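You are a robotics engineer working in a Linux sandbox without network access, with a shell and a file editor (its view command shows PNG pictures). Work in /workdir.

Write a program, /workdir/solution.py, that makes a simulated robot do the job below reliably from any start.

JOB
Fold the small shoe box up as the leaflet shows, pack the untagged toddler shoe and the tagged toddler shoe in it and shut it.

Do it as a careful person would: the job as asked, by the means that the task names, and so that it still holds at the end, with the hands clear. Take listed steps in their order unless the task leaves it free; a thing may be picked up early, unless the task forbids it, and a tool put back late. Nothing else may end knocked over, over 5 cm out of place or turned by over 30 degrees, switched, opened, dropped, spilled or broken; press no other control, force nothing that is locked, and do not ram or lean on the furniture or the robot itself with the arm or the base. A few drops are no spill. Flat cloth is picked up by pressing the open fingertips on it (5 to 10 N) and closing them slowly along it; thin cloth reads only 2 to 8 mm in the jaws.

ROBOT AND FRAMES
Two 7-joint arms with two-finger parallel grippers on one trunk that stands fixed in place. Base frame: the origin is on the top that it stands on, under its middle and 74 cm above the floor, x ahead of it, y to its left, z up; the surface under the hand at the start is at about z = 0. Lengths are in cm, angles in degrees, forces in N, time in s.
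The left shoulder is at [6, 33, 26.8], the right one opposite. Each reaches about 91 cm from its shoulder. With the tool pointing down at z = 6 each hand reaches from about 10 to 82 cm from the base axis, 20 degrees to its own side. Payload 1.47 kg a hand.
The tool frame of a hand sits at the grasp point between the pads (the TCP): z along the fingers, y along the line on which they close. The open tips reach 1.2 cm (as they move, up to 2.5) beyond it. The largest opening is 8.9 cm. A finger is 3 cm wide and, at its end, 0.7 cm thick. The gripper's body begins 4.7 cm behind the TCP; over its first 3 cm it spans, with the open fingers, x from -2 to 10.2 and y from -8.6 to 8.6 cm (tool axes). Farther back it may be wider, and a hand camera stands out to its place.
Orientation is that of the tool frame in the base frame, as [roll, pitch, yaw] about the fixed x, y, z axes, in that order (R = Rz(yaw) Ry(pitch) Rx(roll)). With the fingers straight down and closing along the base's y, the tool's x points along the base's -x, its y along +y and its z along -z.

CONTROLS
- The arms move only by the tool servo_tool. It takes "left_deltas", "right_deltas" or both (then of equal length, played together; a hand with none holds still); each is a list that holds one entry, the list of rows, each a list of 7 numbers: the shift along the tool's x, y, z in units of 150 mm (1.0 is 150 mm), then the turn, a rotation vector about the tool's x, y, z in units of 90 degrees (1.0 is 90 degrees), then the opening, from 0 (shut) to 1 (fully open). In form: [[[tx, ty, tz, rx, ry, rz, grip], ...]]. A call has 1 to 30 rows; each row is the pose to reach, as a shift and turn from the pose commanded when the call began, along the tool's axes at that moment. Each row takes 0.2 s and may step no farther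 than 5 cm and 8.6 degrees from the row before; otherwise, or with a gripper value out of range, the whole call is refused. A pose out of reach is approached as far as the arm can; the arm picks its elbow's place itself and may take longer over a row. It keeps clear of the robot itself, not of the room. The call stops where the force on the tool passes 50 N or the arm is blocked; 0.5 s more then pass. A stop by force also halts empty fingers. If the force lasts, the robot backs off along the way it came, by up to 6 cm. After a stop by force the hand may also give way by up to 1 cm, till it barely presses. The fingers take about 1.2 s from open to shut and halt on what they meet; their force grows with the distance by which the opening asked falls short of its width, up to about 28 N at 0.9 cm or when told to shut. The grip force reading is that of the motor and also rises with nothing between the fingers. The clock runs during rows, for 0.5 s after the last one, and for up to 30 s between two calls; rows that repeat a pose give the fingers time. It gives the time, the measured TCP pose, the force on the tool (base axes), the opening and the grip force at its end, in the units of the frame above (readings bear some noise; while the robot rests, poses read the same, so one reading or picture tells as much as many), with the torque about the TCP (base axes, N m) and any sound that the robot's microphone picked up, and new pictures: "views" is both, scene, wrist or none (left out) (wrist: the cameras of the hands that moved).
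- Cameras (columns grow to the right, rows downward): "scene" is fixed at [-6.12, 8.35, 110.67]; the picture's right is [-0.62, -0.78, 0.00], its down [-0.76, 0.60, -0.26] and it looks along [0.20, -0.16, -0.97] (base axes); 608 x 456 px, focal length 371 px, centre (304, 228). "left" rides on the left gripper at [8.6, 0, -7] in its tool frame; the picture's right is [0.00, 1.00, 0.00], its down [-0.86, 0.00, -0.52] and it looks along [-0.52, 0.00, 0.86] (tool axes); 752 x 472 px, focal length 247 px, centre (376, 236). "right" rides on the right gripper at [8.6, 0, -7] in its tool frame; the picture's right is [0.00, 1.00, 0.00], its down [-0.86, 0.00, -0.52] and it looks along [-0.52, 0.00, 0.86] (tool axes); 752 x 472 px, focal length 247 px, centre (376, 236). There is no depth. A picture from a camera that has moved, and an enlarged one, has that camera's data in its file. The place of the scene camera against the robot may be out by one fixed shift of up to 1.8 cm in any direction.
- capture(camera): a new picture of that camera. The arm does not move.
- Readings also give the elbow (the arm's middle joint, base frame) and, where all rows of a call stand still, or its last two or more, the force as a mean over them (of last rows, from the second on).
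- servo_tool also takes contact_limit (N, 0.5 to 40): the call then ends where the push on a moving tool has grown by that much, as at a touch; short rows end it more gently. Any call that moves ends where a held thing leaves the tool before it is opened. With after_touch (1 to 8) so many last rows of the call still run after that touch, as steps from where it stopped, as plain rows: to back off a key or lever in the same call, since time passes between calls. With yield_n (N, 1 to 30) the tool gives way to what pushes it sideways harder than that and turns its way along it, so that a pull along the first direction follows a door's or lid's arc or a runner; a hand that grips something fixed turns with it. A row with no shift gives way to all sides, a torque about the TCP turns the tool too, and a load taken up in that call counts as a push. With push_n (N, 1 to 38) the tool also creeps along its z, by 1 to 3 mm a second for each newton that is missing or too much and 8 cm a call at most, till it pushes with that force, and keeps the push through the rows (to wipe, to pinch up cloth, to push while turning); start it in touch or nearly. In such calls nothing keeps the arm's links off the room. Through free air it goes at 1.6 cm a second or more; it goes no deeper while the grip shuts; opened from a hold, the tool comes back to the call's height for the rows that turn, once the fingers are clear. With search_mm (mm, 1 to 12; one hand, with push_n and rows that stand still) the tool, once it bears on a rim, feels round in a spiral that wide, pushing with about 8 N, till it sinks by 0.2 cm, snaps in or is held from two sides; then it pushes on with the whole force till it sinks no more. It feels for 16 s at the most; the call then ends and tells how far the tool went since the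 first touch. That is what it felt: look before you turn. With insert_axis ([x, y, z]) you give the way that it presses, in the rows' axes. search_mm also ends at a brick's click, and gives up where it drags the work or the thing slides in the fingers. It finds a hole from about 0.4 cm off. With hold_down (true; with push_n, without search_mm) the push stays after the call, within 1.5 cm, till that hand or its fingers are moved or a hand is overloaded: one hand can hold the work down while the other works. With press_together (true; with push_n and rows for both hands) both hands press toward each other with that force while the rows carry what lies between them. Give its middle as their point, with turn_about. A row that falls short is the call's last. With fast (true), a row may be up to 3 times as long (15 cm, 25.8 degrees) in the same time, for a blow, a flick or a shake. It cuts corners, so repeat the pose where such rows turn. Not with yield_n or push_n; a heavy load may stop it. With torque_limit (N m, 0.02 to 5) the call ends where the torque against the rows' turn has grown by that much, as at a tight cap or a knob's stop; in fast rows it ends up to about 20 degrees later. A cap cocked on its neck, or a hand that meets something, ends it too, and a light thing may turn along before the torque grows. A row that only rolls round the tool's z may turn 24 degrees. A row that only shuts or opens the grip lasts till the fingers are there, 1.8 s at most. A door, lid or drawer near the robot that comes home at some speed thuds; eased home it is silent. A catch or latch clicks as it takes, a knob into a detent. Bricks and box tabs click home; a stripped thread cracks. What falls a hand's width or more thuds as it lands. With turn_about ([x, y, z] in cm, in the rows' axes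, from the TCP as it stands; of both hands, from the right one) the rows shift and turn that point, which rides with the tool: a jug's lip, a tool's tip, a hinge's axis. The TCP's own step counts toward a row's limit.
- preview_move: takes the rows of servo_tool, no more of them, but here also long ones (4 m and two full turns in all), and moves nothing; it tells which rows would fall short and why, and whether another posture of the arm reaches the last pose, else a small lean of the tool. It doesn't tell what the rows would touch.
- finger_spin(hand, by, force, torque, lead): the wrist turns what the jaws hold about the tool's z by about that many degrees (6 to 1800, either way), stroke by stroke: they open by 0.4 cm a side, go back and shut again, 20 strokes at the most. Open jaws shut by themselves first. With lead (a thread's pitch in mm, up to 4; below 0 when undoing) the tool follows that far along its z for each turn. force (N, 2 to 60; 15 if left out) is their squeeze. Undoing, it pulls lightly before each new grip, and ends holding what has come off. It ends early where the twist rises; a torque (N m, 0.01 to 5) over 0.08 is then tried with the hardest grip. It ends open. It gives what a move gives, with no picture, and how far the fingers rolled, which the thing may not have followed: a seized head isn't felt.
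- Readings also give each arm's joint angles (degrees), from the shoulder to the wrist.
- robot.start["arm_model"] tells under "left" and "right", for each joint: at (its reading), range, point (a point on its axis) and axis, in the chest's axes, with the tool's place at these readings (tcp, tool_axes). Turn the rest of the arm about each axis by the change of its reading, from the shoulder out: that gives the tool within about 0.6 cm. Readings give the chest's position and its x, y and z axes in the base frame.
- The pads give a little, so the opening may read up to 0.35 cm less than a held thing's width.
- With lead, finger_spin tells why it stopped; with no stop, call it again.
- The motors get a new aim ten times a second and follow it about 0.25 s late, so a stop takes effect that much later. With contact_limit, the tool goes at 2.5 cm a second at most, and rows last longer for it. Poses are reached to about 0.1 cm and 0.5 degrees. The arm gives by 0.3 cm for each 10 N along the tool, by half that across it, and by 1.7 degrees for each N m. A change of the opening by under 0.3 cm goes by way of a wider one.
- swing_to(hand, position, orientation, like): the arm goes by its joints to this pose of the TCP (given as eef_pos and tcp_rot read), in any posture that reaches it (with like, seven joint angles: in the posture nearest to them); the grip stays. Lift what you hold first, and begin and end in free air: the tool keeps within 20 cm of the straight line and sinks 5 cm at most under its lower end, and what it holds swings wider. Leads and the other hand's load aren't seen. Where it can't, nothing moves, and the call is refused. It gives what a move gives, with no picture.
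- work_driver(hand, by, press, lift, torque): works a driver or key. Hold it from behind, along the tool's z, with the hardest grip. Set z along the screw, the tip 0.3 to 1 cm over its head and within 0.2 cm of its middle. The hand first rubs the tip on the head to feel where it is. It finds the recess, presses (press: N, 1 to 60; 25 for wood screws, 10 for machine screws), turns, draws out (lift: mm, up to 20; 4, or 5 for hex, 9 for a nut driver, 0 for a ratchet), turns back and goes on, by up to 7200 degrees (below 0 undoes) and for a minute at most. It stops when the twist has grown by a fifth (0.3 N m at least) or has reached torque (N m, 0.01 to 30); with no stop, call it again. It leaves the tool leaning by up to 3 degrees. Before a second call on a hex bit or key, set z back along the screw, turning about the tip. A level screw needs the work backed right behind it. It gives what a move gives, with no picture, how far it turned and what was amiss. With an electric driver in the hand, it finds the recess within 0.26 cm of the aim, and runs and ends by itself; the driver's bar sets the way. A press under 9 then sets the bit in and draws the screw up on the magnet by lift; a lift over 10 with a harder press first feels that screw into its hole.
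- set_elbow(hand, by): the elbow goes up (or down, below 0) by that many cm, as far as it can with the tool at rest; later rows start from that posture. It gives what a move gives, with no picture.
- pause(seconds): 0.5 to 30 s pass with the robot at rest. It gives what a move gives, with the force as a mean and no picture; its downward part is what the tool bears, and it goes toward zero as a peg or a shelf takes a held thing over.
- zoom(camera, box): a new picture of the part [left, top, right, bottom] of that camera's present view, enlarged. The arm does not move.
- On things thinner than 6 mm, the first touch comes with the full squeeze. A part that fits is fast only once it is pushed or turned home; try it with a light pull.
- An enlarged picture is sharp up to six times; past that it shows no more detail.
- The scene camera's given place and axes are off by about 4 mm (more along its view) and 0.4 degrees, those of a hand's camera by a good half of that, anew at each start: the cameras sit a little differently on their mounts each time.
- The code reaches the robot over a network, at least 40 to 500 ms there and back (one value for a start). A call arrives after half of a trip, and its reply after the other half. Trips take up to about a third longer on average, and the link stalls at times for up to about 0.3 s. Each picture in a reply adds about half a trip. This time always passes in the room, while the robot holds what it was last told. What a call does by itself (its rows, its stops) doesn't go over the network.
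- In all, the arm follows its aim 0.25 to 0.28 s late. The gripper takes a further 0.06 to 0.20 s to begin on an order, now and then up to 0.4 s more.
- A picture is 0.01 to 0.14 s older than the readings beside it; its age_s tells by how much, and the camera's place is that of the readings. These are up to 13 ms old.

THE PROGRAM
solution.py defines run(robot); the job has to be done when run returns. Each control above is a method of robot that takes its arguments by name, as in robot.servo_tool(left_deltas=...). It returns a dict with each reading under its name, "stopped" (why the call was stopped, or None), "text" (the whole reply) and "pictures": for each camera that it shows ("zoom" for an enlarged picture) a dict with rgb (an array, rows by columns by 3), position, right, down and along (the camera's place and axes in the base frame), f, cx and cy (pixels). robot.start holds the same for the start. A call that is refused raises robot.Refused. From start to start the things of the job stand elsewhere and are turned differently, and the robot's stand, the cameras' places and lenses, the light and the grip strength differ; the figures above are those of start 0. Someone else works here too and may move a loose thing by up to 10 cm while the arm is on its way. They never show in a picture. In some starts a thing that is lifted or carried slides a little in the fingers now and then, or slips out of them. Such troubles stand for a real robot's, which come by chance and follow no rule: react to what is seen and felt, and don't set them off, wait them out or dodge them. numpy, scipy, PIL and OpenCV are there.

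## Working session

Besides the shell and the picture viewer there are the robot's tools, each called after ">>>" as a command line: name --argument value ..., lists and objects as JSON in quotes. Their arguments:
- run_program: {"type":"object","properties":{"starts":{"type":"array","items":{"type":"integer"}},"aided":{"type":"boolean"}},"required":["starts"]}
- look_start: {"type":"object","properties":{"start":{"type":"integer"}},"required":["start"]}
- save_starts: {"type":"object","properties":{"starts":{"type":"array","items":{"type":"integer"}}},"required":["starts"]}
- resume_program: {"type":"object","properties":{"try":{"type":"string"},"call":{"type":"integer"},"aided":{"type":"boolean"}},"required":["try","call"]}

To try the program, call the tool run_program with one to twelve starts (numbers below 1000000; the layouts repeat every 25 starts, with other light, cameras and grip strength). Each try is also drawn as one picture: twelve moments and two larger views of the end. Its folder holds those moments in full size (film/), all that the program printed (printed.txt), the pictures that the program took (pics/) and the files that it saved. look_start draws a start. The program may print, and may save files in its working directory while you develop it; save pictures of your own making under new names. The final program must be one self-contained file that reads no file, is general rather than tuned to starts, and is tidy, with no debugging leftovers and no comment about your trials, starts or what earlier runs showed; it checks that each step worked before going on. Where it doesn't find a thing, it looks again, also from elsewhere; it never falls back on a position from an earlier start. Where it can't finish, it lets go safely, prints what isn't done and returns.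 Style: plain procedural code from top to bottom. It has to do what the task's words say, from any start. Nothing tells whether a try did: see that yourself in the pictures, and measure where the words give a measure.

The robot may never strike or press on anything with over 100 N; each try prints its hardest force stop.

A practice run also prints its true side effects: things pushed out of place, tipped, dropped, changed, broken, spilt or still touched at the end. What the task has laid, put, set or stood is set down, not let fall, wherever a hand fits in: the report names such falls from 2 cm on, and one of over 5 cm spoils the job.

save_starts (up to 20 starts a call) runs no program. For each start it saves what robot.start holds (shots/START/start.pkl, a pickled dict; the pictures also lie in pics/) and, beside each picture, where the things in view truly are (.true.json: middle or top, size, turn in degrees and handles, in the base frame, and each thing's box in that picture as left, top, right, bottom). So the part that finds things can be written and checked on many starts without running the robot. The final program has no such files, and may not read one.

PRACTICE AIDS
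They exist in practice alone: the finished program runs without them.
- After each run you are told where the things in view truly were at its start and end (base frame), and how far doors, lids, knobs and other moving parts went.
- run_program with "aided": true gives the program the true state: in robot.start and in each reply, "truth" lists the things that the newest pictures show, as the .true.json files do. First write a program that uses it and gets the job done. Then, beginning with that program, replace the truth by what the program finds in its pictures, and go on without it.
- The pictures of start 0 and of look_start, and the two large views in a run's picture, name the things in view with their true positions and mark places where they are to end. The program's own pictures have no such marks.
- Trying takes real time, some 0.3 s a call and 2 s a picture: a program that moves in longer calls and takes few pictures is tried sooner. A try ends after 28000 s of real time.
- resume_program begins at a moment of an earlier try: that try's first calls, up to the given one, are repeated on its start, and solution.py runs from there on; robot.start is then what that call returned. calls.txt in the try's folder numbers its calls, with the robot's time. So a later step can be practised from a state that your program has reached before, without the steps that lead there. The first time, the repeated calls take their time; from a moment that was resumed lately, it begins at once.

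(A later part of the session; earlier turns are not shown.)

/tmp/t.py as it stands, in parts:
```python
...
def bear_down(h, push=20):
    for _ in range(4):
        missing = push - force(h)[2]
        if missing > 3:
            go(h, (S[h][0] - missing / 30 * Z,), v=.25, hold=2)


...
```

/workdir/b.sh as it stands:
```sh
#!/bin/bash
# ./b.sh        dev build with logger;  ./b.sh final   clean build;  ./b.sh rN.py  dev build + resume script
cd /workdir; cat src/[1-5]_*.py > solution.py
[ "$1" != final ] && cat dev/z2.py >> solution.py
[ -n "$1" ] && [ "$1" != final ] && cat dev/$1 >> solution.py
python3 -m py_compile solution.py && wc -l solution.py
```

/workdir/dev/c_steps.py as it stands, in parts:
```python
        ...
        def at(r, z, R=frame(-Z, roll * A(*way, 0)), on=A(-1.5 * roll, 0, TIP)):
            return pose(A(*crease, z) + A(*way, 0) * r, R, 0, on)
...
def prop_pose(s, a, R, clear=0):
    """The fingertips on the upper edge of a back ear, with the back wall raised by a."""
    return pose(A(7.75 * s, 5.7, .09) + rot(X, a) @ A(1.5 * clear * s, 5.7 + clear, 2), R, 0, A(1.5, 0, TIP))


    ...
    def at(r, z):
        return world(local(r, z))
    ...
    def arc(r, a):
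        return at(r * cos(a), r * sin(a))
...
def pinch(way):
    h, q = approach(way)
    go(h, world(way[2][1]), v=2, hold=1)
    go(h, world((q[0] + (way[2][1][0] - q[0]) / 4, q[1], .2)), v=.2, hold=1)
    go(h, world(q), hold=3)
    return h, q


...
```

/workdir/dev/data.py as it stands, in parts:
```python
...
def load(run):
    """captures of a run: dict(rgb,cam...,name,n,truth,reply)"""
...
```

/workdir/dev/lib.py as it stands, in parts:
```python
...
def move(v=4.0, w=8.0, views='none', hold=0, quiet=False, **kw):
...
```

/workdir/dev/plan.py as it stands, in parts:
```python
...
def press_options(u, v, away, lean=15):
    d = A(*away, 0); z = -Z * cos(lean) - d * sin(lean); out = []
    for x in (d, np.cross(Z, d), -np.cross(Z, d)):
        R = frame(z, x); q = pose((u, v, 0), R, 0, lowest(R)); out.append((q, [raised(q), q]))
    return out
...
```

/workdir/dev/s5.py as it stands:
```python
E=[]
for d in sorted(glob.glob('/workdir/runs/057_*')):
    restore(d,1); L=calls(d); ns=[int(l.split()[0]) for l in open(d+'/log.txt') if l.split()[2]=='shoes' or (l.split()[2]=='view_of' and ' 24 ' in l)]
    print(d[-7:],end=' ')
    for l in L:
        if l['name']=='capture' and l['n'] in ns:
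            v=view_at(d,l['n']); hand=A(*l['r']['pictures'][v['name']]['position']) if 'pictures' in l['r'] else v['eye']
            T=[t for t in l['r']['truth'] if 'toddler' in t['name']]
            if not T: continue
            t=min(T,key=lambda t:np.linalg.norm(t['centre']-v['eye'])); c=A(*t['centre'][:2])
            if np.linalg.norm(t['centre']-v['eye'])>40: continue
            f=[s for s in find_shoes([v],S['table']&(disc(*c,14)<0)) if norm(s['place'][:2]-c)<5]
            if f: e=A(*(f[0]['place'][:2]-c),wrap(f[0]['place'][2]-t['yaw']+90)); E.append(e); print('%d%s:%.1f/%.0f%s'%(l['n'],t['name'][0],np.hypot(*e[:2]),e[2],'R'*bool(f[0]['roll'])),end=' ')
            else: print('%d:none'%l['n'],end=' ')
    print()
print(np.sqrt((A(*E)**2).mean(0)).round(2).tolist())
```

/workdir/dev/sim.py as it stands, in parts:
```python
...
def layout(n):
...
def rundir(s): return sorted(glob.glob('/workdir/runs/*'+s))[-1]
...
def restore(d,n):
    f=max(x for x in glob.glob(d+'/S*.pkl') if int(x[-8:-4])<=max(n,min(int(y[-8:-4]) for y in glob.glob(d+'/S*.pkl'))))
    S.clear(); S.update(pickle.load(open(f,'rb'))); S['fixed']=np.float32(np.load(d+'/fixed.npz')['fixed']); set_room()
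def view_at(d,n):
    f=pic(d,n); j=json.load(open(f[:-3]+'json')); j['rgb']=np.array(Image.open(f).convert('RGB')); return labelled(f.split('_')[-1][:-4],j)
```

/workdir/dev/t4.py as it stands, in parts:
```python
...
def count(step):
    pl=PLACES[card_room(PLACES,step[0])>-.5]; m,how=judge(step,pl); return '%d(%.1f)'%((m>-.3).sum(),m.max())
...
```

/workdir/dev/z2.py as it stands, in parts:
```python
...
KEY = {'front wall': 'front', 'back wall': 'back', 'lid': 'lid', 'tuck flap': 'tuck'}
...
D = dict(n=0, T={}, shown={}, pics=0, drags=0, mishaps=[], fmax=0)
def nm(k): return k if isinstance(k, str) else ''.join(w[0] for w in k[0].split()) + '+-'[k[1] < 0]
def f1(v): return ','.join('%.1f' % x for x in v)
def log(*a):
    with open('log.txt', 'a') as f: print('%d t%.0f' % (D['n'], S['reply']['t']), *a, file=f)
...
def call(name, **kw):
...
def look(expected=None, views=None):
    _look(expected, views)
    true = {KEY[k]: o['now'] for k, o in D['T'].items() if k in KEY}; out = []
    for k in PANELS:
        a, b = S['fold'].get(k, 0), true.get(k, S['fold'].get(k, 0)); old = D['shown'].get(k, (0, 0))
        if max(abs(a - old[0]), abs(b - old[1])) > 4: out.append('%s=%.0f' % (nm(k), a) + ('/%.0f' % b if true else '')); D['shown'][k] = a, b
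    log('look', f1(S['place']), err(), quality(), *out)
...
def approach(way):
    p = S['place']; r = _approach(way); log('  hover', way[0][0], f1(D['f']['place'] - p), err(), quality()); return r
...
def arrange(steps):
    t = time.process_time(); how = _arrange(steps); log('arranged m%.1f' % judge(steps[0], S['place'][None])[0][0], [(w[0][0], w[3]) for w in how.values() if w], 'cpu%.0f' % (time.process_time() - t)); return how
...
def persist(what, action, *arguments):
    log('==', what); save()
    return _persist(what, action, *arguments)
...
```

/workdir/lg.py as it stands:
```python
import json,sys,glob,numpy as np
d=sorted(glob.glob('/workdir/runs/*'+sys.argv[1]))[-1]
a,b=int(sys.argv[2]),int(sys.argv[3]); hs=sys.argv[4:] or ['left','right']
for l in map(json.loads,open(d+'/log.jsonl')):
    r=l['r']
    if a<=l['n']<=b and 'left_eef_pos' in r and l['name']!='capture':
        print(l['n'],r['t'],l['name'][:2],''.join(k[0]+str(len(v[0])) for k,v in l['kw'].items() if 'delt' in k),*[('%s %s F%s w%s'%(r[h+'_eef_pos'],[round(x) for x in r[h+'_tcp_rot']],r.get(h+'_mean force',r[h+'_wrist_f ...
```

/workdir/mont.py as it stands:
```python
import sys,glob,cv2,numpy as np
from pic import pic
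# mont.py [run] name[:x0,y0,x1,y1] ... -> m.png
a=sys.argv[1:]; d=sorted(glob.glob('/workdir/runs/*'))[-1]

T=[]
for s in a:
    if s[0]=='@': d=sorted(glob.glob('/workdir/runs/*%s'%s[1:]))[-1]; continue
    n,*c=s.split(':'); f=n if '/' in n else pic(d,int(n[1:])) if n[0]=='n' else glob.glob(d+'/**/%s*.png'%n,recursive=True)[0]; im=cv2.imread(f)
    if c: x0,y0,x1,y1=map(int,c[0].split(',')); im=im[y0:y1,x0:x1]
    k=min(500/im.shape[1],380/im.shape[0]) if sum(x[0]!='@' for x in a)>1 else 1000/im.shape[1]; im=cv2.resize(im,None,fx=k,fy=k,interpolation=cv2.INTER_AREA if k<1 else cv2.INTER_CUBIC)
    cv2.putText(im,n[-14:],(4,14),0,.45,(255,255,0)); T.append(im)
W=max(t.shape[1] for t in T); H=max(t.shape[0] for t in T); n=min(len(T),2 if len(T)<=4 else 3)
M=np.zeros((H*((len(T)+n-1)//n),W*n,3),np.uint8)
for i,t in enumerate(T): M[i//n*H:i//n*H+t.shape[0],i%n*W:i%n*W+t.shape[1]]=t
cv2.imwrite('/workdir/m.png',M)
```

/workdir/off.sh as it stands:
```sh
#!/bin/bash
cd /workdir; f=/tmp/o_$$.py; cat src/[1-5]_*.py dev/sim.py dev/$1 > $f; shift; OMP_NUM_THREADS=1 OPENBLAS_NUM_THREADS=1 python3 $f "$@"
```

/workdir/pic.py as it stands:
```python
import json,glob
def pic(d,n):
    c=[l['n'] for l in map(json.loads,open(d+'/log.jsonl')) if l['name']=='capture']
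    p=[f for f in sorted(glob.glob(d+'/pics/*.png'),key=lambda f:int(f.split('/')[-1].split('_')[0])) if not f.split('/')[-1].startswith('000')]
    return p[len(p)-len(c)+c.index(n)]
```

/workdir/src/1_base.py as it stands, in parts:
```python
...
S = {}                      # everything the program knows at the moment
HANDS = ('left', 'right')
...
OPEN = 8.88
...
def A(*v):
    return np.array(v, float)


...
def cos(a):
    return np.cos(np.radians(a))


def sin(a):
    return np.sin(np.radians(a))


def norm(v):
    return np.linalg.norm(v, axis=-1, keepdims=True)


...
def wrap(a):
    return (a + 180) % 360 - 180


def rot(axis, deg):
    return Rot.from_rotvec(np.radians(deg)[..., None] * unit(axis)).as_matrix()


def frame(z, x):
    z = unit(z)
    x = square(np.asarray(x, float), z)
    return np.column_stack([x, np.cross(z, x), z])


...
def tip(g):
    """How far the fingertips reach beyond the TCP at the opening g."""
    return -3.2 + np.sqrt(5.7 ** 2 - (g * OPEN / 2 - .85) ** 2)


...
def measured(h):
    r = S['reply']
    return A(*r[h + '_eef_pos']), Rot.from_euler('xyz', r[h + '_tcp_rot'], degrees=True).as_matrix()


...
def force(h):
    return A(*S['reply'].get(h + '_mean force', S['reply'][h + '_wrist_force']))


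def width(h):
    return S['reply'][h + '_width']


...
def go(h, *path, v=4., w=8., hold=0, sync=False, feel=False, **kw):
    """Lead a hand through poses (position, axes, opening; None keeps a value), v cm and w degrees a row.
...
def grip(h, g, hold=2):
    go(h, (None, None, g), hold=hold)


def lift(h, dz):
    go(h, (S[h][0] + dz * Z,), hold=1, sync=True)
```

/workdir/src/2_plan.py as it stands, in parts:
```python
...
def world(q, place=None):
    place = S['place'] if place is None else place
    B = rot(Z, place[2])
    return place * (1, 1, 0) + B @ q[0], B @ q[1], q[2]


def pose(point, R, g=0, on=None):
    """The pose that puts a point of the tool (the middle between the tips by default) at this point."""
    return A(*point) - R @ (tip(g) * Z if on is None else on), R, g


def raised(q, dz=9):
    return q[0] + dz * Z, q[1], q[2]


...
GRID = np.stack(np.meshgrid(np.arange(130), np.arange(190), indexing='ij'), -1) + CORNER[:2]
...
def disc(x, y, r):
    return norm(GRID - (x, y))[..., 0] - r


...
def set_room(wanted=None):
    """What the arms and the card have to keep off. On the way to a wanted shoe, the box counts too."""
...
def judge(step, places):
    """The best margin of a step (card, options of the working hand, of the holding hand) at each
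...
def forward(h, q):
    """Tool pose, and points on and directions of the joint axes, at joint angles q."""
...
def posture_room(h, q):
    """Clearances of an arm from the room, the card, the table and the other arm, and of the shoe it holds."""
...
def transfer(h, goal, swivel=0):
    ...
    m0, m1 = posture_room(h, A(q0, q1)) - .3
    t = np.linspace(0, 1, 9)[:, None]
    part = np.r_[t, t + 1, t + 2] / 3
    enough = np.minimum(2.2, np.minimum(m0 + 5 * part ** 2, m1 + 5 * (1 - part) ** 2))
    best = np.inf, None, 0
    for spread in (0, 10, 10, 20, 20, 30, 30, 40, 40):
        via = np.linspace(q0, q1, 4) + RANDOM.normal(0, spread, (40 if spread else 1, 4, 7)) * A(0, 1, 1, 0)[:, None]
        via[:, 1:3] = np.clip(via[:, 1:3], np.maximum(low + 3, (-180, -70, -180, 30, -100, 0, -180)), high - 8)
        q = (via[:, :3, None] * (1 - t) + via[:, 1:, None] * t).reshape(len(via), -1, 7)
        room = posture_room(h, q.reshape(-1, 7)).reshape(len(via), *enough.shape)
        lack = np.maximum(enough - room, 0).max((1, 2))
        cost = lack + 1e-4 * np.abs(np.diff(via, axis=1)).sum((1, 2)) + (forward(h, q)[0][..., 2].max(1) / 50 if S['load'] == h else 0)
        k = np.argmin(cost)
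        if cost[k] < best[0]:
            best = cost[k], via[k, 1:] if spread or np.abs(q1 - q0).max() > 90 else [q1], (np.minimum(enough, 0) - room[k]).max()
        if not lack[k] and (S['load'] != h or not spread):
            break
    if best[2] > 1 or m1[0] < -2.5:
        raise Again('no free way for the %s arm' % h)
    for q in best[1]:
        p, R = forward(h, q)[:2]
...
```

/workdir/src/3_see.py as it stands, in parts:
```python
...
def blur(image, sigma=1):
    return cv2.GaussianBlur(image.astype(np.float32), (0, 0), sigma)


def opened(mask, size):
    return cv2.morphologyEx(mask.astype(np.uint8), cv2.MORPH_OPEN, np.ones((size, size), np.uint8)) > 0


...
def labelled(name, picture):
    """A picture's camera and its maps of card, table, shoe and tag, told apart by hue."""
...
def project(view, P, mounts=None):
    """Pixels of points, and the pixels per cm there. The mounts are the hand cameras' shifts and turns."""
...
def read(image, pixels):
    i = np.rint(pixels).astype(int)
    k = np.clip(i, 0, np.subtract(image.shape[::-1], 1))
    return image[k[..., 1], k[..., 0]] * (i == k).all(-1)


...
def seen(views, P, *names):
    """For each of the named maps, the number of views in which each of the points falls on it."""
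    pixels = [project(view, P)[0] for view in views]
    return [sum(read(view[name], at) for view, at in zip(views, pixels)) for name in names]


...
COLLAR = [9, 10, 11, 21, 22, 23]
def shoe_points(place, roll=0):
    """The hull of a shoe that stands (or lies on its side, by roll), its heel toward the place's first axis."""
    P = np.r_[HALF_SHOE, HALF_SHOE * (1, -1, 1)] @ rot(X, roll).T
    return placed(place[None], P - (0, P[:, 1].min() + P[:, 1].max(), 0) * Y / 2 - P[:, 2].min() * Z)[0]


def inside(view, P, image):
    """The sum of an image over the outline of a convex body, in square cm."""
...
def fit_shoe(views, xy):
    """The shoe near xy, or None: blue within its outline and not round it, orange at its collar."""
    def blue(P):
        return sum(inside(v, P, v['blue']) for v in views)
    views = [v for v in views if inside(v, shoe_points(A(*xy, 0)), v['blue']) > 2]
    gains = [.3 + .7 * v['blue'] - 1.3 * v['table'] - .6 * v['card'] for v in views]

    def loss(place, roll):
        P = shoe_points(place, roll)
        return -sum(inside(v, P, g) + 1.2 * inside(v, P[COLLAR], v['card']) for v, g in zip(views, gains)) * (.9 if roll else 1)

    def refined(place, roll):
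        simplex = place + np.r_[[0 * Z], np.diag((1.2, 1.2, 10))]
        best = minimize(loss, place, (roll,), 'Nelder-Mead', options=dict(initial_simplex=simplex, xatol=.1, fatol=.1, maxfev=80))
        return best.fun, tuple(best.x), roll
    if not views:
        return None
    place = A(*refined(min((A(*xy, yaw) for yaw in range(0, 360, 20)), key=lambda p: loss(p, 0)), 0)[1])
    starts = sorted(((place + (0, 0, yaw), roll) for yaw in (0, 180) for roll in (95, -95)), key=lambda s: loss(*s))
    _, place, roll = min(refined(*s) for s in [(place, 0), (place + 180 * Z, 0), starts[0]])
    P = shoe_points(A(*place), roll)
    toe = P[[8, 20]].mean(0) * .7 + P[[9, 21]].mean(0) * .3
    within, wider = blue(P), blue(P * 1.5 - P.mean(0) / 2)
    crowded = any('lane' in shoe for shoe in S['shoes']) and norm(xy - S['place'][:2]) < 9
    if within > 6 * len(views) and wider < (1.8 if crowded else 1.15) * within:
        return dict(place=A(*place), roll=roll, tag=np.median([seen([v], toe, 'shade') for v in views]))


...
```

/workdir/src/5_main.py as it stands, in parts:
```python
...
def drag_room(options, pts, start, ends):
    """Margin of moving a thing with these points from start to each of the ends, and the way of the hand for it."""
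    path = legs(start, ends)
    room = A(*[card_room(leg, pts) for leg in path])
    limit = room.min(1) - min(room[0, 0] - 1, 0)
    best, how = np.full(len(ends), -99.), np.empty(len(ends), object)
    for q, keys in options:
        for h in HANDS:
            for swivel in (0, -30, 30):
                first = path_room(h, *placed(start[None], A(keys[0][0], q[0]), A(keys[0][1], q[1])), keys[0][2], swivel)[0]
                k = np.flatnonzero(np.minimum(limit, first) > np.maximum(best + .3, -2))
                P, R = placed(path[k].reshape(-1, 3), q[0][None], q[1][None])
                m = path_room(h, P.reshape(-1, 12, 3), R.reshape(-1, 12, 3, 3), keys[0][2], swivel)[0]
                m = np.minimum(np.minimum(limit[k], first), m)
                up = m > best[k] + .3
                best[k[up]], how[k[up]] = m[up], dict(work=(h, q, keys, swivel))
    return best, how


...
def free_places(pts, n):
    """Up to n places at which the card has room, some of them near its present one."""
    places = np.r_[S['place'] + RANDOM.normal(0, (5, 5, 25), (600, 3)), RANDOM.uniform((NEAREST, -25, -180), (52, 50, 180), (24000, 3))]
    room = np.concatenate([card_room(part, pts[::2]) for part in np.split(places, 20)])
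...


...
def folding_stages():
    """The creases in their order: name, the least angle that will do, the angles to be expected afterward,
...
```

View /workdir/m.png

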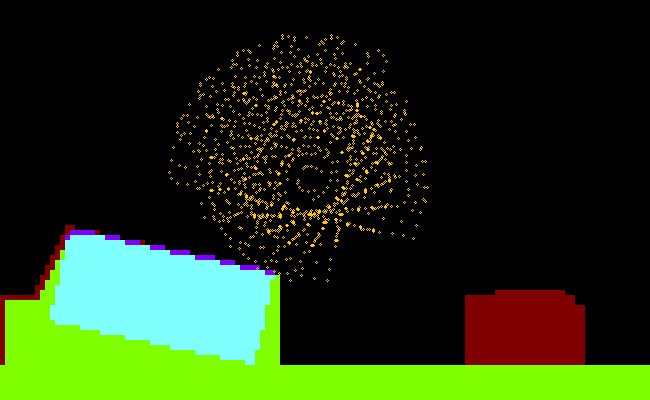

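```bash
cd /workdir; python3 - <<'E'
def sub(p,*pairs):
    s=open(p).read()
    for a,b in zip(pairs[::2],pairs[1::2]):
        assert s.count(a)==1,(p,a,s.count(a)); s=s.replace(a,b)
    open(p,'w').write(s)
open('/workdir/ed.py','w').write('''def sub(p,*pairs):
    p='/workdir/src/'+{1:'1_base',2:'2_plan',3:'3_see',4:'4_steps',5:'5_main'}[p]+'.py' if isinstance(p,int) else p
    s=open(p).read()
    for a,b in zip(pairs[::2],pairs[1::2]):
        assert s.count(a)==1,(p,a,s.count(a)); s=s.replace(a,b)
    open(p,'w').write(s)
''')
from ed import sub
sub(5,"""    limit = room.min(1) - min(room[0, 0] - 1, 0)
""","""    limit = (room - .7 - min(room[0, 0] - 1.5, 0) * np.maximum(1 - np.arange(12) / 4, 0)).min(1)
""")
sub(2,"""        q = (via[:, :3, None] * (1 - t) + via[:, 1:, None] * t).reshape(len(via), -1, 7)
        room = posture_room(h, q.reshape(-1, 7)).reshape(len(via), *enough.shape)
        lack = np.maximum(enough - room, 0).max((1, 2))
        cost = lack + 1e-4 * np.abs(np.diff(via, axis=1)).sum((1, 2)) + (forward(h, q)[0][..., 2].max(1) / 50 if S['load'] == h else 0)
""","""        q = (via[:, :3, None] * (1 - t) + via[:, 1:, None] * t).reshape(-1, 7)
        room = posture_room(h, q).reshape(len(via), *enough.shape)
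        lack = np.maximum(enough - room, 0).max((1, 2))
        height = forward(h, q)[0][:, 2].reshape(len(via), -1).max(1) if S['load'] == h else 0
        cost = lack + 1e-4 * np.abs(np.diff(via, axis=1)).sum((1, 2)) + height / 50
""")
sub(1,"go(h, (S[h][0] + dz * Z,), hold=1, sync=True)","go(h, (S[h][0] + dz * Z,), hold=1, sync=True, feel=True)")
sub(3,"""    gains = [.3 + .7 * v['blue'] - 1.3 * v['table'] - .6 * v['card'] for v in views]

    def loss(place, roll):
        P = shoe_points(place, roll)
        return -sum(inside(v, P, g) + 1.2 * inside(v, P[COLLAR], v['card']) for v, g in zip(views, gains)) * (.9 if roll else 1)
""","""    collars = [v['card'] * ~opened(v['card'] > .5, int(1.5 * project(v, A(*xy, 4))[1][0]) | 1) for v in views]
    gains = [.3 + .7 * v['blue'] - 1.3 * (v['table'] + v['card']) + c for v, c in zip(views, collars)]

    def loss(place, roll):
        P = shoe_points(place, roll)
        return -sum(inside(v, P, g) + inside(v, P[COLLAR], c) for v, g, c in zip(views, gains, collars)) * (.9 if roll else 1)
""")
E
./off.sh s5.py; cat > dev/s6.py <<'E'
d=rundir('057_start12'); restore(d,1)
for n in (34,49,77):
    v=view_at(d,n); xy=A(21.6,-37); P=shoe_points(A(*xy,38)); blue=lambda P: inside(v,P,v['blue'])
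    b,t=seen([v], np.dstack([GRID, np.full(S['table'].shape, 2.5)]), 'blue', 'table'); sc=(blur(b - t / 4, 1.5) - blur(b, 6))*(disc(*xy,8)<0)
    print(n,blue(P),blue(P*1.5-P.mean(0)/2),sc.max(),GRID[sc==sc.max()][0],fit_shoe([v],xy))
    cv2.imwrite('/tmp/l%d.png'%n,np.uint8(np.dstack([v['blue'],v['table'],v['card']])*255))
E
./off.sh s6.py; python3 mont.py @057_start12 /tmp/l34.png:250,20,520,260 n34:250,20,520,260
```

```text
_start1 18u:0.5/-0 28u:0.4/-2 34t:0.1/1 44t:0.0/1 726u:0.3/-0 
start10 20u:0.3/0 30u:0.2/-1 36t:0.3/1 46t:0.4/1 557u:0.3/-1 
start12 20u:0.2/-1 30u:0.1/0 34:none 39t:0.2/1 41t:0.3/1 43t:0.2/1 49:none 52t:0.4/-4 54t:0.4/-2 56t:0.3/-5 63t:1.6/6 70t:0.3/-3 77:none 80t:0.4/-2 82t:0.4/-2 84t:0.4/-3 90t:0.2/0 100t:0.1/1 
_start7 20u:0.3/0 30u:0.4/-0 36t:0.0/0 46t:0.1/1 593u:0.2/0 
_start8 23u:0.2/-1 33u:0.3/-1 39t:0.1/1 49t:0.1/0 557u:0.2/-1 
_start9 20u:0.3/-1 30u:0.3/-1 593u:0.1/-0 
[0.24, 0.29, 1.78]
34 5.1999923763669464 4.886196720060994 0.30056226 [ 20. -38.] None
49 5.150195196965175 4.849236213437109 0.2642381 [ 20. -38.] None
77 4.993342456706062 4.596904690064023 0.25817156 [ 20. -38.] None
```

View /workdir/m.png

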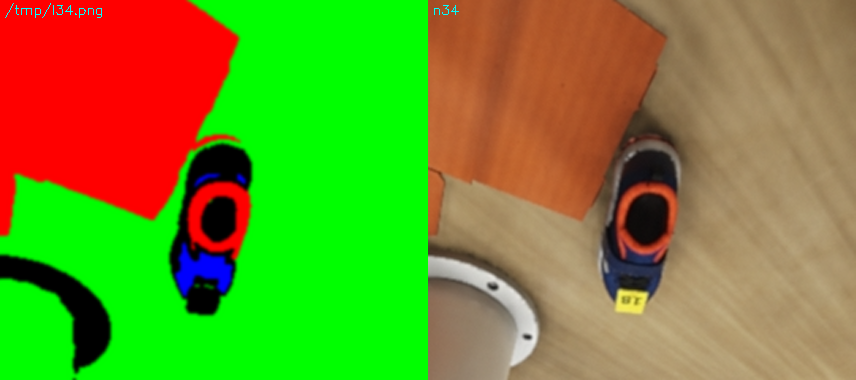

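```bash
cd /workdir; python3 - <<'E'
from ed import sub
sub(3,"if within > 6 * len(views)","if within > 3.5 * len(views)")
sub(5,"views[0]['blue']) < 6:","views[0]['blue']) < 3:")
sub(4,"""    return h, at, r + (push - 5.5) / 15
""","""    return h, at, r + (push - 5.5) / (15 if push < 5.5 else 30)
""","""    go(h, at(length + .8, .75 * length), at(length + .8, .3), at(length + .4, .15), v=1.5, hold=1)
    go(h, at(length - .4, .15), at(.92 * length - .45, .17 * length), at(.86 * length - .3, .3 * length), v=.25, hold=1)
    go(h, *[arc(r, a) for a in np.linspace(42, top, 13)], v=.8, hold=16)
""","""    for _ in range(3):
        go(h, at(length + .8, .75 * length), at(length + .8, .3), at(length + .4, .15), v=1.5, hold=1)
        go(h, at(length - .4, .15), at(.92 * length - .45, .17 * length), at(.86 * length - .3, .3 * length), v=.25, hold=1)
        if norm(force(h)) < 12:
            break
        go(h, arc(.89 * length, 33), arc(.88 * length, 50), v=.25, hold=2)
    go(h, at(.73 * length, .44 * length), *[arc(r, a) for a in np.linspace(50, top, 12)], v=.8, hold=16)
""")
E
cat > dev/r0.py <<'E'

def resume(robot, d, n):
    import glob
    d = '/workdir/runs/' + d
    S.update(pickle.load(open(d + '/S%04d.pkl' % n, 'rb'))); S['fixed'] = np.float32(np.load(d + '/fixed.npz')['fixed'])
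    S.update(robot=robot, reply=robot.start, load=None); set_room()
    for h in HANDS: S[h] = *measured(h), min(1., width(h) / OPEN) * (width(h) > .3)
def tip_at(h):
    p, R = measured(h); B = rot(Z, S['place'][2]); return '(%s) F(%s)' % (','.join('%.2f' % x for x in B.T @ (p + R[:, 2] * tip(min(1, width(h) / OPEN)) - S['place'] * (1, 1, 0))), f1(force(h) @ B))
def true(h, *keys):
    call('capture', camera=h); return ' '.join('%s=%.0f' % (nm(KEY[k]), o['now']) for k, o in D['T'].items() if k in KEY and o['n'] == D['n'] and (not keys or nm(KEY[k]) in keys))
def zoom(r=16, z=6):
    v = call('capture', camera='scene')['pictures']['scene']; v = labelled('scene', v); c, k = project(v, A(*S['place'][:2], z)); w = r * k[0]
    call('zoom', camera='scene', box=[int(max(c[0] - w * 1.33, 0)), int(max(c[1] - w, 0)), int(c[0] + w * 1.33), int(c[1] + w)])
E
cat > dev/r1.py <<'E'
def raise_back(how, s):
    b, q = pinch(how['work'])
    h, R = approach(how['aid'])
    angles = np.linspace(max(S['fold'].get('back', 0) - 5, 0), 90, 10)
    start = prop_pose(s, angles[0], R)
    go(h, world(raised(prop_pose(s, angles[0], R, 1.5), 7)), world(prop_pose(s, angles[0], R, 1.5)), v=1.5, hold=1)
    go(h, world((start[0] + 1.2 * rot(X, angles[0]) @ Y, R, 0)), world(start), v=.4, hold=1)
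    for part in (angles[1:4], angles[4:7], angles[7:8], angles[8:9], angles[9:]):
        go(h, *[world(prop_pose(s, a, R)) for a in part], v=.4, hold=2)
        print(part[-1], tip_at(h), true(b, 'back', 'lid', 'be-', 'be+', 'w-'))
    zoom()
    for k in range(4):
        go(h, (S[h][0] - .75 * rot(Z, S['place'][2]) @ Y,), v=.25, hold=2)
        bear_down(h, 16)
        print(k, tip_at(h), true(b, 'back', 'lid', 'be-', 'be+', 'w-'))
    zoom()
    grip(b, .35)
    lift(b, 7)
    print(tip_at(h), true(b))
    S['fold'].update(back=90, lid=-15)
def run(robot):
    resume(robot, '057_start12', 442); look(); st = folding_stages()
    how = arrange([x[3] for x in st[10:13]]); print(how['aid'][0], how['aid'][1][:, 2].round(2).tolist())
    raise_back(how, -1)
E
cat dev/r0.py dev/r1.py > dev/r.py; ./b.sh r.py; ls runs/057_start12/S*; sed -n '440,446p' runs/057_start12/calls.txt
```

```text
1691 solution.py
runs/057_start12/S0016.pkl
runs/057_start12/S0030.pkl
runs/057_start12/S0100.pkl
runs/057_start12/S0136.pkl
runs/057_start12/S0174.pkl
runs/057_start12/S0197.pkl
runs/057_start12/S0222.pkl
runs/057_start12/S0247.pkl
runs/057_start12/S0292.pkl
runs/057_start12/S0318.pkl
runs/057_start12/S0365.pkl
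runs/057_start12/S0395.pkl
runs/057_start12/S0424.pkl
440 756.9 s capture
441 757.0 s capture
442 759.3 s swing_to
443 761.1 s swing_to
444 762.9 s swing_to
445 764.7 s servo_tool
446 766.5 s swing_to
```

>>> resume_program --try "057_start12" --call 441 --aided true

```text
start 12: the program crashed; ended at 755 s after 0 calls; force stops 0; side effects: none; picture: runs/058_start12/film.png
truly, at the start (base frame, cm): small shoe box middle [17.4, -12.6, 0.1], turned -71.0 degrees; untagged toddler shoe middle [17.5, 17.1, 2.6], turned -76.0 degrees; small shoe box inside top [17.8, -12.5, 0.2], turned -71.0 degrees; tagged toddler shoe middle [21.6, -37.0, 2.6], turned 128.0 degrees; small shoe box tuck flap middle [42.1, -4.2, 0.1], turned to -0.0 degrees (shut 90.0, open 0.0); small shoe box lid middle [34.1, -6.9, 0.1], turned to -0.0 degrees (shut 90.0, open 0.0); small shoe box right lid wing middle [37.4, -16.0, 0.1], turned to 0.0 degrees (shut 90.0, open 0.0); small shoe box left lid wing middle [31.1, 2.3, 0.1], turned to 0.0 degrees (shut 90.0, open 0.0); small shoe box back wall middle [25.8, -9.8, 0.1], turned to -0.0 degrees (shut 90.0, open 0.0); small shoe box right back ear middle [29.0, -19.6, 0.1], turned to 0.0 degrees (shut 90.0, open 0.0); small shoe box left back ear middle [22.3, 0.0, 0.1], turned to 0.0 degrees (shut 90.0, open 0.0); small shoe box right outer wall middle [21.0, -23.3, 0.1], turned to -0.0 degrees (shut 90.0, open 0.0); small shoe box right wall top middle [22.2, -26.6, 0.1], turned to 0.0 degrees (shut 90.0, open 0.0); heel light middle [15.5, -94.0, 0.9], turned -95.0 degrees; small shoe box left outer wall middle [13.7, -2.0, 0.1], turned to -0.0 degrees (shut 90.0, open 0.0); small shoe box right inner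 wall middle [23.3, -29.8, 0.1], turned to 0.0 degrees (shut 90.0, open 0.0)
truly, at the end (base frame, cm): small shoe box middle [38.9, 6.0, 0.1], turned 118.0 degrees; untagged toddler shoe middle [33.6, 35.0, 2.6], turned -88.0 degrees; small shoe box inside top [38.5, 5.8, 0.2], turned 118.0 degrees; tagged toddler shoe middle [25.6, -44.3, 2.6], turned 134.0 degrees; small shoe box front wall middle [44.1, 8.7, 3.3], turned to 86.1 degrees (shut 90.0, open 0.0); small shoe box left front ear middle [45.5, 0.7, 3.3], turned to 92.0 degrees (shut 90.0, open 0.0); small shoe box right front ear middle [38.2, 14.5, 3.3], turned to 89.1 degrees (shut 90.0, open 0.0); small shoe box left outer wall middle [44.2, -4.0, 0.1], turned to 0.3 degrees (shut 90.0, open 0.0); small shoe box left wall top middle [45.7, -7.1, 0.1], turned to 0.7 degrees (shut 90.0, open 0.0); small shoe box left back ear middle [34.7, -4.9, 2.6], turned to 93.2 degrees (shut 90.0, open 0.0); small shoe box right inner wall middle [32.4, 18.3, 7.4], turned to 11.5 degrees (shut 90.0, open 0.0); small shoe box right outer wall middle [33.9, 15.4, 2.0], turned to 35.6 degrees (shut 90.0, open 0.0); small shoe box back wall middle [31.0, 1.8, 0.1], turned to -0.1 degrees (shut 90.0, open 0.0); small shoe box right wall top middle [32.7, 17.8, 4.1], turned to 33.6 degrees (shut 90.0, open 0.0); small shoe box left inner wall middle [47.3, -10.1, 0.2], turned to -0.0 degrees (shut 90.0, open 0.0); small shoe box right back ear middle [27.5, 8.8, 2.6], turned to 91.9 degrees (shut 90.0, open 0.0)
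truly, parts that move: small shoe box tuck flap turns from 90 (shut) to 0 (open) degrees: -0 at the start, -0 to 131.6 on the way, 74.2 at the end; small shoe box lid turns from 90 (shut) to 0 (open) degrees: -0 at the start, -0 to 0.5 on the way, 0 at the end; small shoe box right lid wing turns from 90 (shut) to 0 (open) degrees: 0 at the start, 0 to 1.4 on the way, 0.1 at the end; small shoe box left lid wing turns from 90 (shut) to 0 (open) degrees: 0 at the start, -0.1 to 4.3 on the way, 0.7 at the end; small shoe box back wall turns from 90 (shut) to 0 (open) degrees: -0 at the start, -0.6 to 0.6 on the way, -0.1 at the end; small shoe box right back ear turns from 90 (shut) to 0 (open) degrees: 0 at the start, 0 to 160.8 on the way, 91.9 at the end; small shoe box left back ear turns from 90 (shut) to 0 (open) degrees: 0 at the start, 0 to 163.1 on the way, 93.2 at the end; small shoe box right outer wall turns from 90 (shut) to 0 (open) degrees: -0 at the start, -0.5 to 73.6 on the way, 35.6 at the end
Traceback (most recent call last):
  File "solution.py", line 1689, in run
    resume(robot, '057_start12', 442); look(); st = folding_stages()
    ~~~~~~^^^^^^^^^^^^^^^^^^^^^^^^^^^
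  File "solution.py", line 1658, in resume
    S.update(pickle.load(open(d + '/S%04d.pkl' % n, 'rb'))); S['fixed'] = np.float32(np.load(d + '/fixed.npz')['fixed'])
                         ~~~~^^^^^^^^^^^^^^^^^^^^^^^^^^^^
FileNotFoundError: [Errno 2] No such file or directory: '/workdir/runs/057_start12/S0442.pkl'
```

```bash
cd /workdir; python3 - <<'E'
from ed import sub
sub('dev/r1.py',"resume(robot, '057_start12', 442); look(); st = folding_stages()","""resume(robot, '057_start12', 424); S['fold'].update({('wing', 1): 0, ('wing', -1): 0, ('outer', 1): 36, ('inner', 1): 45}); look(); st = folding_stages()
    for k in (6, 7): persist('w', make_fold, st[k:k + 1])""")
E
cat dev/r0.py dev/r1.py > dev/r.py; ./b.sh r.py
```

```text
1692 solution.py
```

>>> resume_program --try "057_start12" --call 441 --aided true

```text
start 12: the program ran to its end; ended at 1003 s after 154 calls; force stops 1, the hardest at 50 N; side effects: baby box left dust is still touched; baby box left back ear is still touched; baby box flap is still touched; picture: runs/059_start12/film.png
truly, at the start (base frame, cm): small shoe box middle [17.4, -12.6, 0.1], turned -71.0 degrees; untagged toddler shoe middle [17.5, 17.1, 2.6], turned -76.0 degrees; small shoe box inside top [17.8, -12.5, 0.2], turned -71.0 degrees; tagged toddler shoe middle [21.6, -37.0, 2.6], turned 128.0 degrees; small shoe box tuck flap middle [42.1, -4.2, 0.1], turned to -0.0 degrees (shut 90.0, open 0.0); small shoe box lid middle [34.1, -6.9, 0.1], turned to -0.0 degrees (shut 90.0, open 0.0); small shoe box right lid wing middle [37.4, -16.0, 0.1], turned to 0.0 degrees (shut 90.0, open 0.0); small shoe box left lid wing middle [31.1, 2.3, 0.1], turned to 0.0 degrees (shut 90.0, open 0.0); small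 shoe box back wall middle [25.8, -9.8, 0.1], turned to -0.0 degrees (shut 90.0, open 0.0); small shoe box right back ear middle [29.0, -19.6, 0.1], turned to 0.0 degrees (shut 90.0, open 0.0); small shoe box left back ear middle [22.3, 0.0, 0.1], turned to 0.0 degrees (shut 90.0, open 0.0); small shoe box right outer wall middle [21.0, -23.3, 0.1], turned to -0.0 degrees (shut 90.0, open 0.0); small shoe box right wall top middle [22.2, -26.6, 0.1], turned to 0.0 degrees (shut 90.0, open 0.0); heel light middle [15.5, -94.0, 0.9], turned -95.0 degrees; small shoe box left outer wall middle [13.7, -2.0, 0.1], turned to -0.0 degrees (shut 90.0, open 0.0); small shoe box right inner wall middle [23.3, -29.8, 0.1], turned to 0.0 degrees (shut 90.0, open 0.0)
truly, at the end (base frame, cm): small shoe box middle [39.5, 6.3, 0.1], turned 115.0 degrees; untagged toddler shoe middle [33.6, 35.0, 2.6], turned -88.0 degrees; small shoe box inside top [39.1, 6.1, 0.2], turned 115.0 degrees; tagged toddler shoe middle [25.6, -44.3, 2.6], turned 134.0 degrees; small shoe box left lid wing middle [36.9, -0.9, 12.4], turned to 136.8 degrees (shut 90.0, open 0.0); small shoe box left back ear middle [39.9, -2.0, 3.0], turned to 94.5 degrees (shut 90.0, open 0.0); small shoe box left front ear middle [45.8, 0.6, 3.3], turned to 91.9 degrees (shut 90.0, open 0.0); small shoe box left outer wall middle [44.2, -4.0, 0.1], turned to 0.2 degrees (shut 90.0, open 0.0); small shoe box lid middle [33.2, 3.4, 11.9], turned to -16.3 degrees (shut 90.0, open 0.0); small shoe box back wall middle [34.4, 3.9, 3.3], turned to 91.9 degrees (shut 90.0, open 0.0); small shoe box front wall middle [44.8, 8.7, 3.2], turned to 86.0 degrees (shut 90.0, open 0.0); small shoe box right front ear middle [39.2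, 14.8, 3.3], turned to 89.0 degrees (shut 90.0, open 0.0); small shoe box right lid wing middle [32.3, 10.9, 12.6], turned to 90.4 degrees (shut 90.0, open 0.0); small shoe box left wall top middle [45.6, -7.1, 0.1], turned to 0.6 degrees (shut 90.0, open 0.0); small shoe box right inner wall middle [33.6, 19.1, 7.3], turned to 11.4 degrees (shut 90.0, open 0.0); small shoe box right back ear middle [33.4, 12.0, 3.0], turned to 91.8 degrees (shut 90.0, open 0.0)
truly, parts that move: small shoe box tuck flap turns from 90 (shut) to 0 (open) degrees: -0 at the start, -0 to 74 on the way, 73.7 at the end; small shoe box lid turns from 90 (shut) to 0 (open) degrees: -0 at the start, -19.3 to 0.1 on the way, -16.3 at the end; small shoe box right lid wing turns from 90 (shut) to 0 (open) degrees: 0 at the start, 0 to 166 on the way, 90.4 at the end; small shoe box left lid wing turns from 90 (shut) to 0 (open) degrees: 0 at the start, -0.1 to 165.7 on the way, 136.8 at the end; small shoe box back wall turns from 90 (shut) to 0 (open) degrees: -0 at the start, -0.1 to 91.9 on the way, 91.9 at the end; small shoe box right back ear turns from 90 (shut) to 0 (open) degrees: 0 at the start, 0 to 91.9 on the way, 91.8 at the end; small shoe box left back ear turns from 90 (shut) to 0 (open) degrees: 0 at the start, 0 to 101.3 on the way, 94.5 at the end; small shoe box right outer wall turns from 90 (shut) to 0 (open) degrees: -0 at the start, -0 to 35.6 on the way, 34.6 at the end
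right [0.14, 0.0, -0.99]
30.0 (-7.73,11.38,4.61) F(-0.4,4.7,1.1) be-=101 back=20 be+=92 lid=-8 w-=106
60.0 (-7.65,8.26,6.38) F(-0.4,4.1,7.7) be-=99 back=45 be+=92 lid=-3 w-=113
70.0 (-7.62,7.06,6.63) F(0.1,3.0,8.8) be-=98 back=56 be+=92 lid=-3 w-=120
80.0 (-7.61,5.92,6.68) F(-0.6,1.9,9.8) be-=98 back=66 be+=92 lid=-3 w-=129
90.0 (-7.57,4.76,6.57) F(-0.4,0.8,10.8) be-=99 back=76 be+=92 lid=-9 w-=135
0 (-7.56,3.92,6.32) F(-1.3,0.8,14.7) be-=99 back=85 be+=92 lid=-14 w-=139
1 (-7.53,3.33,6.28) F(-0.7,1.7,14.0) be-=99 back=90 be+=92 lid=-19 w-=140
2 (-7.46,2.81,6.16) F(1.7,5.0,13.8) be-=97 back=92 be+=92 lid=-19 w-=140
3 (-7.45,2.06,6.08) F(2.2,4.9,14.0) be-=95 back=92 be+=92 lid=-16 w-=137
(-7.43,2.04,6.09) F(2.8,4.5,13.4) front=86 fe-=92 fe+=89 o-=0 t-=1 be-=94 i+=11 back=92 be+=92 lid=-16 w+=90 w-=137
```

```bash
cd /workdir; cut -c1-160 runs/059_start12/log.txt | head -32; python3 an1.py 059 | head -3
```

```text
2 t755   view_of 32.8,7.0 32 r16 w280 d0.50
8 t766 look 38.9,5.9,117.7 err(-0.0,-0.1,-0.3) r385 w8 d0.05 front=84/86 tuck=75/75 fe+=90/89 be+=91/92 o+=40/36 t+=0/34 i+=41/12 fe-=93/92 be-=94/93
8 t766 == w
8 t766 drag l -4.0,-5.7,5.7 -> 43.1,6.1,121.8
15 t783   hover l 0.2,0.0,-0.0 err(0.1,-0.1,-0.1) r108 w4 d0.09
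23 t795 look 43.1,6.3,121.8 err(0.1,-0.0,-0.0) r304 w3 d0.06
23 t795 arranged m2.1 [('l', 30), ('r', 0)] cpu6
29 t803   hover r -0.1,-0.1,-0.3 err(-0.0,-0.1,-0.2) r117 w8 d0.08
36 t812   hover l 0.1,0.2,0.1 err(0.0,0.1,0.1) r121 w2 d0.09
39 t816   stop servo_tool ['left_'] stopped in row 4 (left hand): the force on the tool passed its limit at 50 N (the readings are from after the 
53 t845 look 43.1,6.3,121.9 err(-0.0,-0.1,-0.1) r255 w7 d0.06 w+=96/95 o+=35/35 i+=46/11
53 t845 == w
53 t845 drag l -4.0,-5.7,5.7 -> 44.8,6.7,108.2
57 t857   hover l 0.2,0.1,0.0 err(0.1,-0.0,-0.0) r113 w3 d0.09
65 t869 look 44.7,6.7,108.3 err(0.0,-0.1,-0.0) r275 w11 d0.06
65 t869 arranged m1.1 [('r', 0), ('l', 30)] cpu5
70 t878   hover l -0.0,0.3,0.4 err(-0.0,0.2,0.4) r147 w13 d0.08
79 t890   hover r -0.0,-0.1,0.1 err(-0.1,-0.1,0.2) r136 w4 d0.08
93 t921 look 44.8,7.0,108.5 err(-0.0,0.1,0.0) r295 w17 d0.05 w+=91/90 w-=95/95
93 t921 drag l -4.0,-5.7,5.7 -> 39.0,6.2,113.7
99 t935   hover l 0.1,-0.0,0.1 err(0.0,0.0,0.1) r120 w5 d0.08
107 t947 look 39.1,6.2,113.4 err(-0.0,-0.0,0.1) r316 w13 d0.05
110 t953 arranged m2.1 [('l', 0), ('r', 0)] cpu4
116 t961   hover l 0.1,0.1,0.0 err(0.1,0.0,0.1) r162 w3 d0.07
124 t972   hover r -0.1,-0.1,0.0 err(-0.1,-0.1,0.1) r128 w4 d0.07
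_start12
   47:5/1/1 86:9/0/7
```

```bash
cd /workdir; python3 - <<'E'
import json,glob,numpy as np
for d in sorted(glob.glob('/workdir/runs/05[79]_*')):
    L=[json.loads(l) for l in open(d+'/log.jsonl')]; out=[]
    def rows(l): return next(((k[:-7],len(v[0])) for k,v in l['kw'].items() if 'delt' in k),(None,0))
    for i,l in enumerate(L[3:-3],3):
        h,n=rows(l)
        if L[i-3]['name']=='capture' and h and rows(L[i-1])[0]==h and rows(L[i-2])[0]==h and 14<=n<=19 and L[i-1]['r'][h+'_width']<.1 and L[i-1]['r'][h+'_eef_pos'][2]<2.9:
            r=l['r']; F=r.get(h+'_mean force',r[h+'_wrist_force']); q=L[i-1]['r']
            out.append('%s z%.2f t%.1f>%.0f%s'%(h[0],q[h+'_eef_pos'][2],np.hypot(180-abs(q[h+'_tcp_rot'][0]),q[h+'_tcp_rot'][1]),np.hypot(*F[:2]),'!'*bool(r['stopped'])))
    print(d[-7:],' | '.join(out))
E
python3 lg.py 059_start12 37 42 left j
```

```text
_start1 l z2.57 t0.1>14 | l z2.56 t0.0>15 | l z2.65 t0.2>10 | l z2.72 t0.3>13 | l z2.57 t0.3>0 | r z2.70 t0.2>5 | r z2.72 t0.2>4 | l z2.63 t0.2>11 | r z2.66 t0.3>4 | l z2.72 t0.1>7 | r z2.55 t0.4>5
start10 r z2.74 t0.0>5 | l z2.62 t0.2>7 | r z2.72 t0.3>5 | l z2.58 t0.1>4 | r z2.50 t0.2>7 | l z2.72 t0.1>6 | r z2.49 t0.3>7 | l z2.66 t0.2>6
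start12 r z2.69 t0.2>5 | l z2.57 t0.1>7 | r z2.66 t0.3>3 | l z2.59 t0.1>8 | r z2.75 t0.1>6 | l z2.63 t0.1>4 | l z2.66 t0.2>5
_start7 r z2.62 t0.1>6 | l z2.69 t0.2>7 | l z2.69 t0.2>11 | l z2.60 t0.4>4 | r z2.72 t0.3>3 | l z2.66 t0.0>9 | r z2.56 t0.1>7 | l z2.55 t0.2>7
_start8 l z2.76 t0.1>5 | l z2.51 t0.2>5 | r z2.53 t0.3>4 | l z2.58 t0.1>7 | r z2.60 t0.3>5 | l z2.60 t0.4>6 | r z2.72 t0.3>8 | r z2.58 t0.4>7
_start9 r z2.54 t0.3>4 | l z2.65 t0.3>7 | r z2.68 t0.3>5 | l z2.69 t0.1>10 | l z2.68 t0.2>6 | r z2.52 t0.1>4 | l z2.72 t0.2>5 | r z2.58 t0.2>4
start12 l z2.62 t0.1>0! | r z2.60 t0.1>9
37 813.1 se l4 [19.77 9.9 3.1] [-180 0 122] F[-0.4 0.4 1.2] w0.0 [11, -18, 58, 168, 36, 27, 156] [-1.5, 29.92, 55.37] 
38 814.5 se l4 [20.03 9.73 2.62] [-180 0 122] F[-0.2 -0.4 -0.4] w0.0 [8, -16, 60, 167, 34, 25, 157] [0.1, 29.25, 55.7] 
39 815.7 se l16 [20.09 9.68 2.44] [-180 0 122] F[-0.1 -0.3 -0.1] w0.0 [8, -15, 60, 167, 34, 24, 158] [0.36, 29.24, 55.98] stopped in row 4 (le
40 816.7 se l2 [19.94 9.7 2.65] [-180 0 122] F[0.6 0.1 0.2] w0.0 [9, -16, 60, 167, 35, 25, 157] [-0.32, 29.24, 55.75] 
41 818.3 se r5 [19.92 9.69 2.66] [-180 0 122] F[-0.08 -0.17 -0.11] w0.0 [9, -16, 60, 167, 35, 25, 157] [-0.32, 29.24, 55.75] 
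42 819.5 se r3 [19.92 9.69 2.66] [-180 0 122] F[-0.04 -0.08 0.49] w0.0 [9, -16, 60, 167, 35, 25, 157] [-0.32, 29.24, 55.75] 
```

```bash
cd /workdir; python3 - <<'E'
from ed import sub
sub(4,"""    go(h, world((prop_pose(s, 90, R)[0] - 1.1 * Y, R, 0)), v=.3, hold=2)
    bear_down(h, 14)
    grip(b, .35)
    lift(b, 7)
    S['fold'].update(back=90, lid=-23)
""","""    for _ in range(4):
        go(h, (S[h][0] - .7 * rot(Z, S['place'][2]) @ Y,), v=.25, hold=2)
        bear_down(h, 16)
    grip(b, .35)
    lift(b, 7)
    S['fold'].update(back=90, lid=-17)
""","""    for part in np.split(angles[1:], 3):
        go(h, *[world(prop_pose(s, a, R)) for a in part], v=.4, hold=1)
""","""    go(h, *[world(prop_pose(s, a, R)) for a in angles[1:]], v=.4, hold=2)
""","""*[prop_pose(s, a, R) for a in (0, 45, 90)]])""","""*[prop_pose(s, a, R) for a in (0, 45, 90, 112)]])""")
sub(5,"""        S['expected'] = expected
        move(how, *arguments)
        look(S.pop('expected'))
""","""        S['expected'] = expected
        try:
            move(how, *arguments)
        finally:
            if 'back' in expected and S['fold'].get('back', 0) > 80 > S['fold']['outer', 1]:
                S['fold'].update(back=38, lid=0)        # it springs back unless a side wall holds it
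        look(S.pop('expected'))
""")
E
cat > dev/s2.py <<'E'
for n in map(int,sys.argv[1:]):
    layout(n); S['shoes']=[]; set_room(); st=folding_stages(); print('L',n)
    card,work,aid=st[6][3]; P=free_places(card,3000)
    def tuck_handles(lean,x): 
        R=frame((sin(lean),0,-cos(lean)),x*X); q=pose((-3.5,23.7,1.6),R,.35); return [(q,[raised(q,7),q])]
    for name,o in dict(now=aid,front25=press_options((0,-1),(-11,18.5,25)),front35=press_options((0,-1),(-11,18.5,35)),lid=press_options((-1,0),(-5,18,22)),diag=press_options((-.7,-.7),(-8,18,30)),diag2=press_options((-.4,-.92),(-6,17.5,33)),tuck=tuck_handles(20,-1)+tuck_handles(10,-1)).items():
        m=judge((card,work,o),P)[0]; g=P[m>.5]; print(' ',name,len(g),np.histogram(wrap(g[:,2]),np.arange(-180,181,30))[0])
    card,work,aid=st[7][3]; P=free_places(card,3000)
    m=judge(st[7][3],P)[0]; g=P[m>.5]; print('  w-',len(g),np.histogram(wrap(g[:,2]),np.arange(-180,181,30))[0])
    for k in (5,8,10):
        P=free_places(st[k][3][0],3000); m=judge(st[k][3],P)[0]; g=P[m>.5]; print(' ',nm(st[k][0]),len(g),np.histogram(wrap(g[:,2]),np.arange(-180,181,30))[0])
E
./off.sh s2.py 5 6 2
```

```text
L 5
  now 1 [0 1 0 0 0 0 0 0 0 0 0 0]
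  front25 1 [0 0 0 0 0 0 1 0 0 0 0 0]
  front35 4 [2 2 0 0 0 0 0 0 0 0 0 0]
  lid 1 [0 1 0 0 0 0 0 0 0 0 0 0]
  diag 3 [2 0 0 0 0 0 1 0 0 0 0 0]
  diag2 6 [2 3 0 0 0 0 1 0 0 0 0 0]
  tuck 3 [0 1 0 0 0 0 1 0 0 0 0 1]
  w- 51 [30  7  0  5  0  0  0  0  0  0  1  8]
  tuck 154 [25  0  0  2 11 24 47  0  0  0  6 39]
  i+ 57 [ 0  0 14  0  0  1 25  5 10  2  0  0]
  o+ 22 [ 0  0  0  0  0  0  0  0  6  6 10  0]
L 6
  now 59 [32 14  2  1  0  0  0  0  7  3  0  0]
  front25 71 [34 14  2  1  0  0  3  3  8  3  0  3]
  front35 109 [34 26 12  1  0  1 12 12  7  0  0  4]
  lid 49 [24 12  2  1  0  0  0  0  7  3  0  0]
  diag 58 [27 13  2  1  0  0  1  4  7  1  0  2]
  diag2 89 [34 15  2  0  0  0 20  5  8  1  0  4]
  tuck 43 [17 10  2  1  8  0  0  0  2  3  0  0]
  w- 206 [43 31 37 22  4  0  0  0  8 10  7 44]
  tuck 227 [15  1  0 17 15 42 52  2  0  1 10 72]
  i+ 122 [ 0  8 26  8  0  6 30 29  9  4  2  0]
  o+ 83 [ 0  0  2  0  0  0  0  0 11 20 49  1]
L 2
  now 70 [12 40 11  1  0  1  5  0  0  0  0  0]
  front25 88 [ 8 45 11  0  0  3  9 11  0  1  0  0]
  front35 159 [18 51 25  2  0  7 24 26  2  1  0  3]
  lid 66 [10 38 11  0  0  1  6  0  0  0  0  0]
  diag 92 [17 42 11  0  0  4  2 12  2  2  0  0]
  diag2 119 [23 44 10  0  0  2 17 17  1  1  0  4]
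  tuck 49 [ 8 25  6  4  1  0  5  0  0  0  0  0]
  w- 295 [60 49 28 62 18  8  0  0  1 12 20 37]
  tuck 447 [74  6  0 31 69 90 62  4  1  0 32 78]
  i+ 204 [ 0  1 63  5  0  2 57 25 32 19  0  0]
  o+ 96 [ 0  0  0  0  0  0  0  0 17 32 44  3]
```

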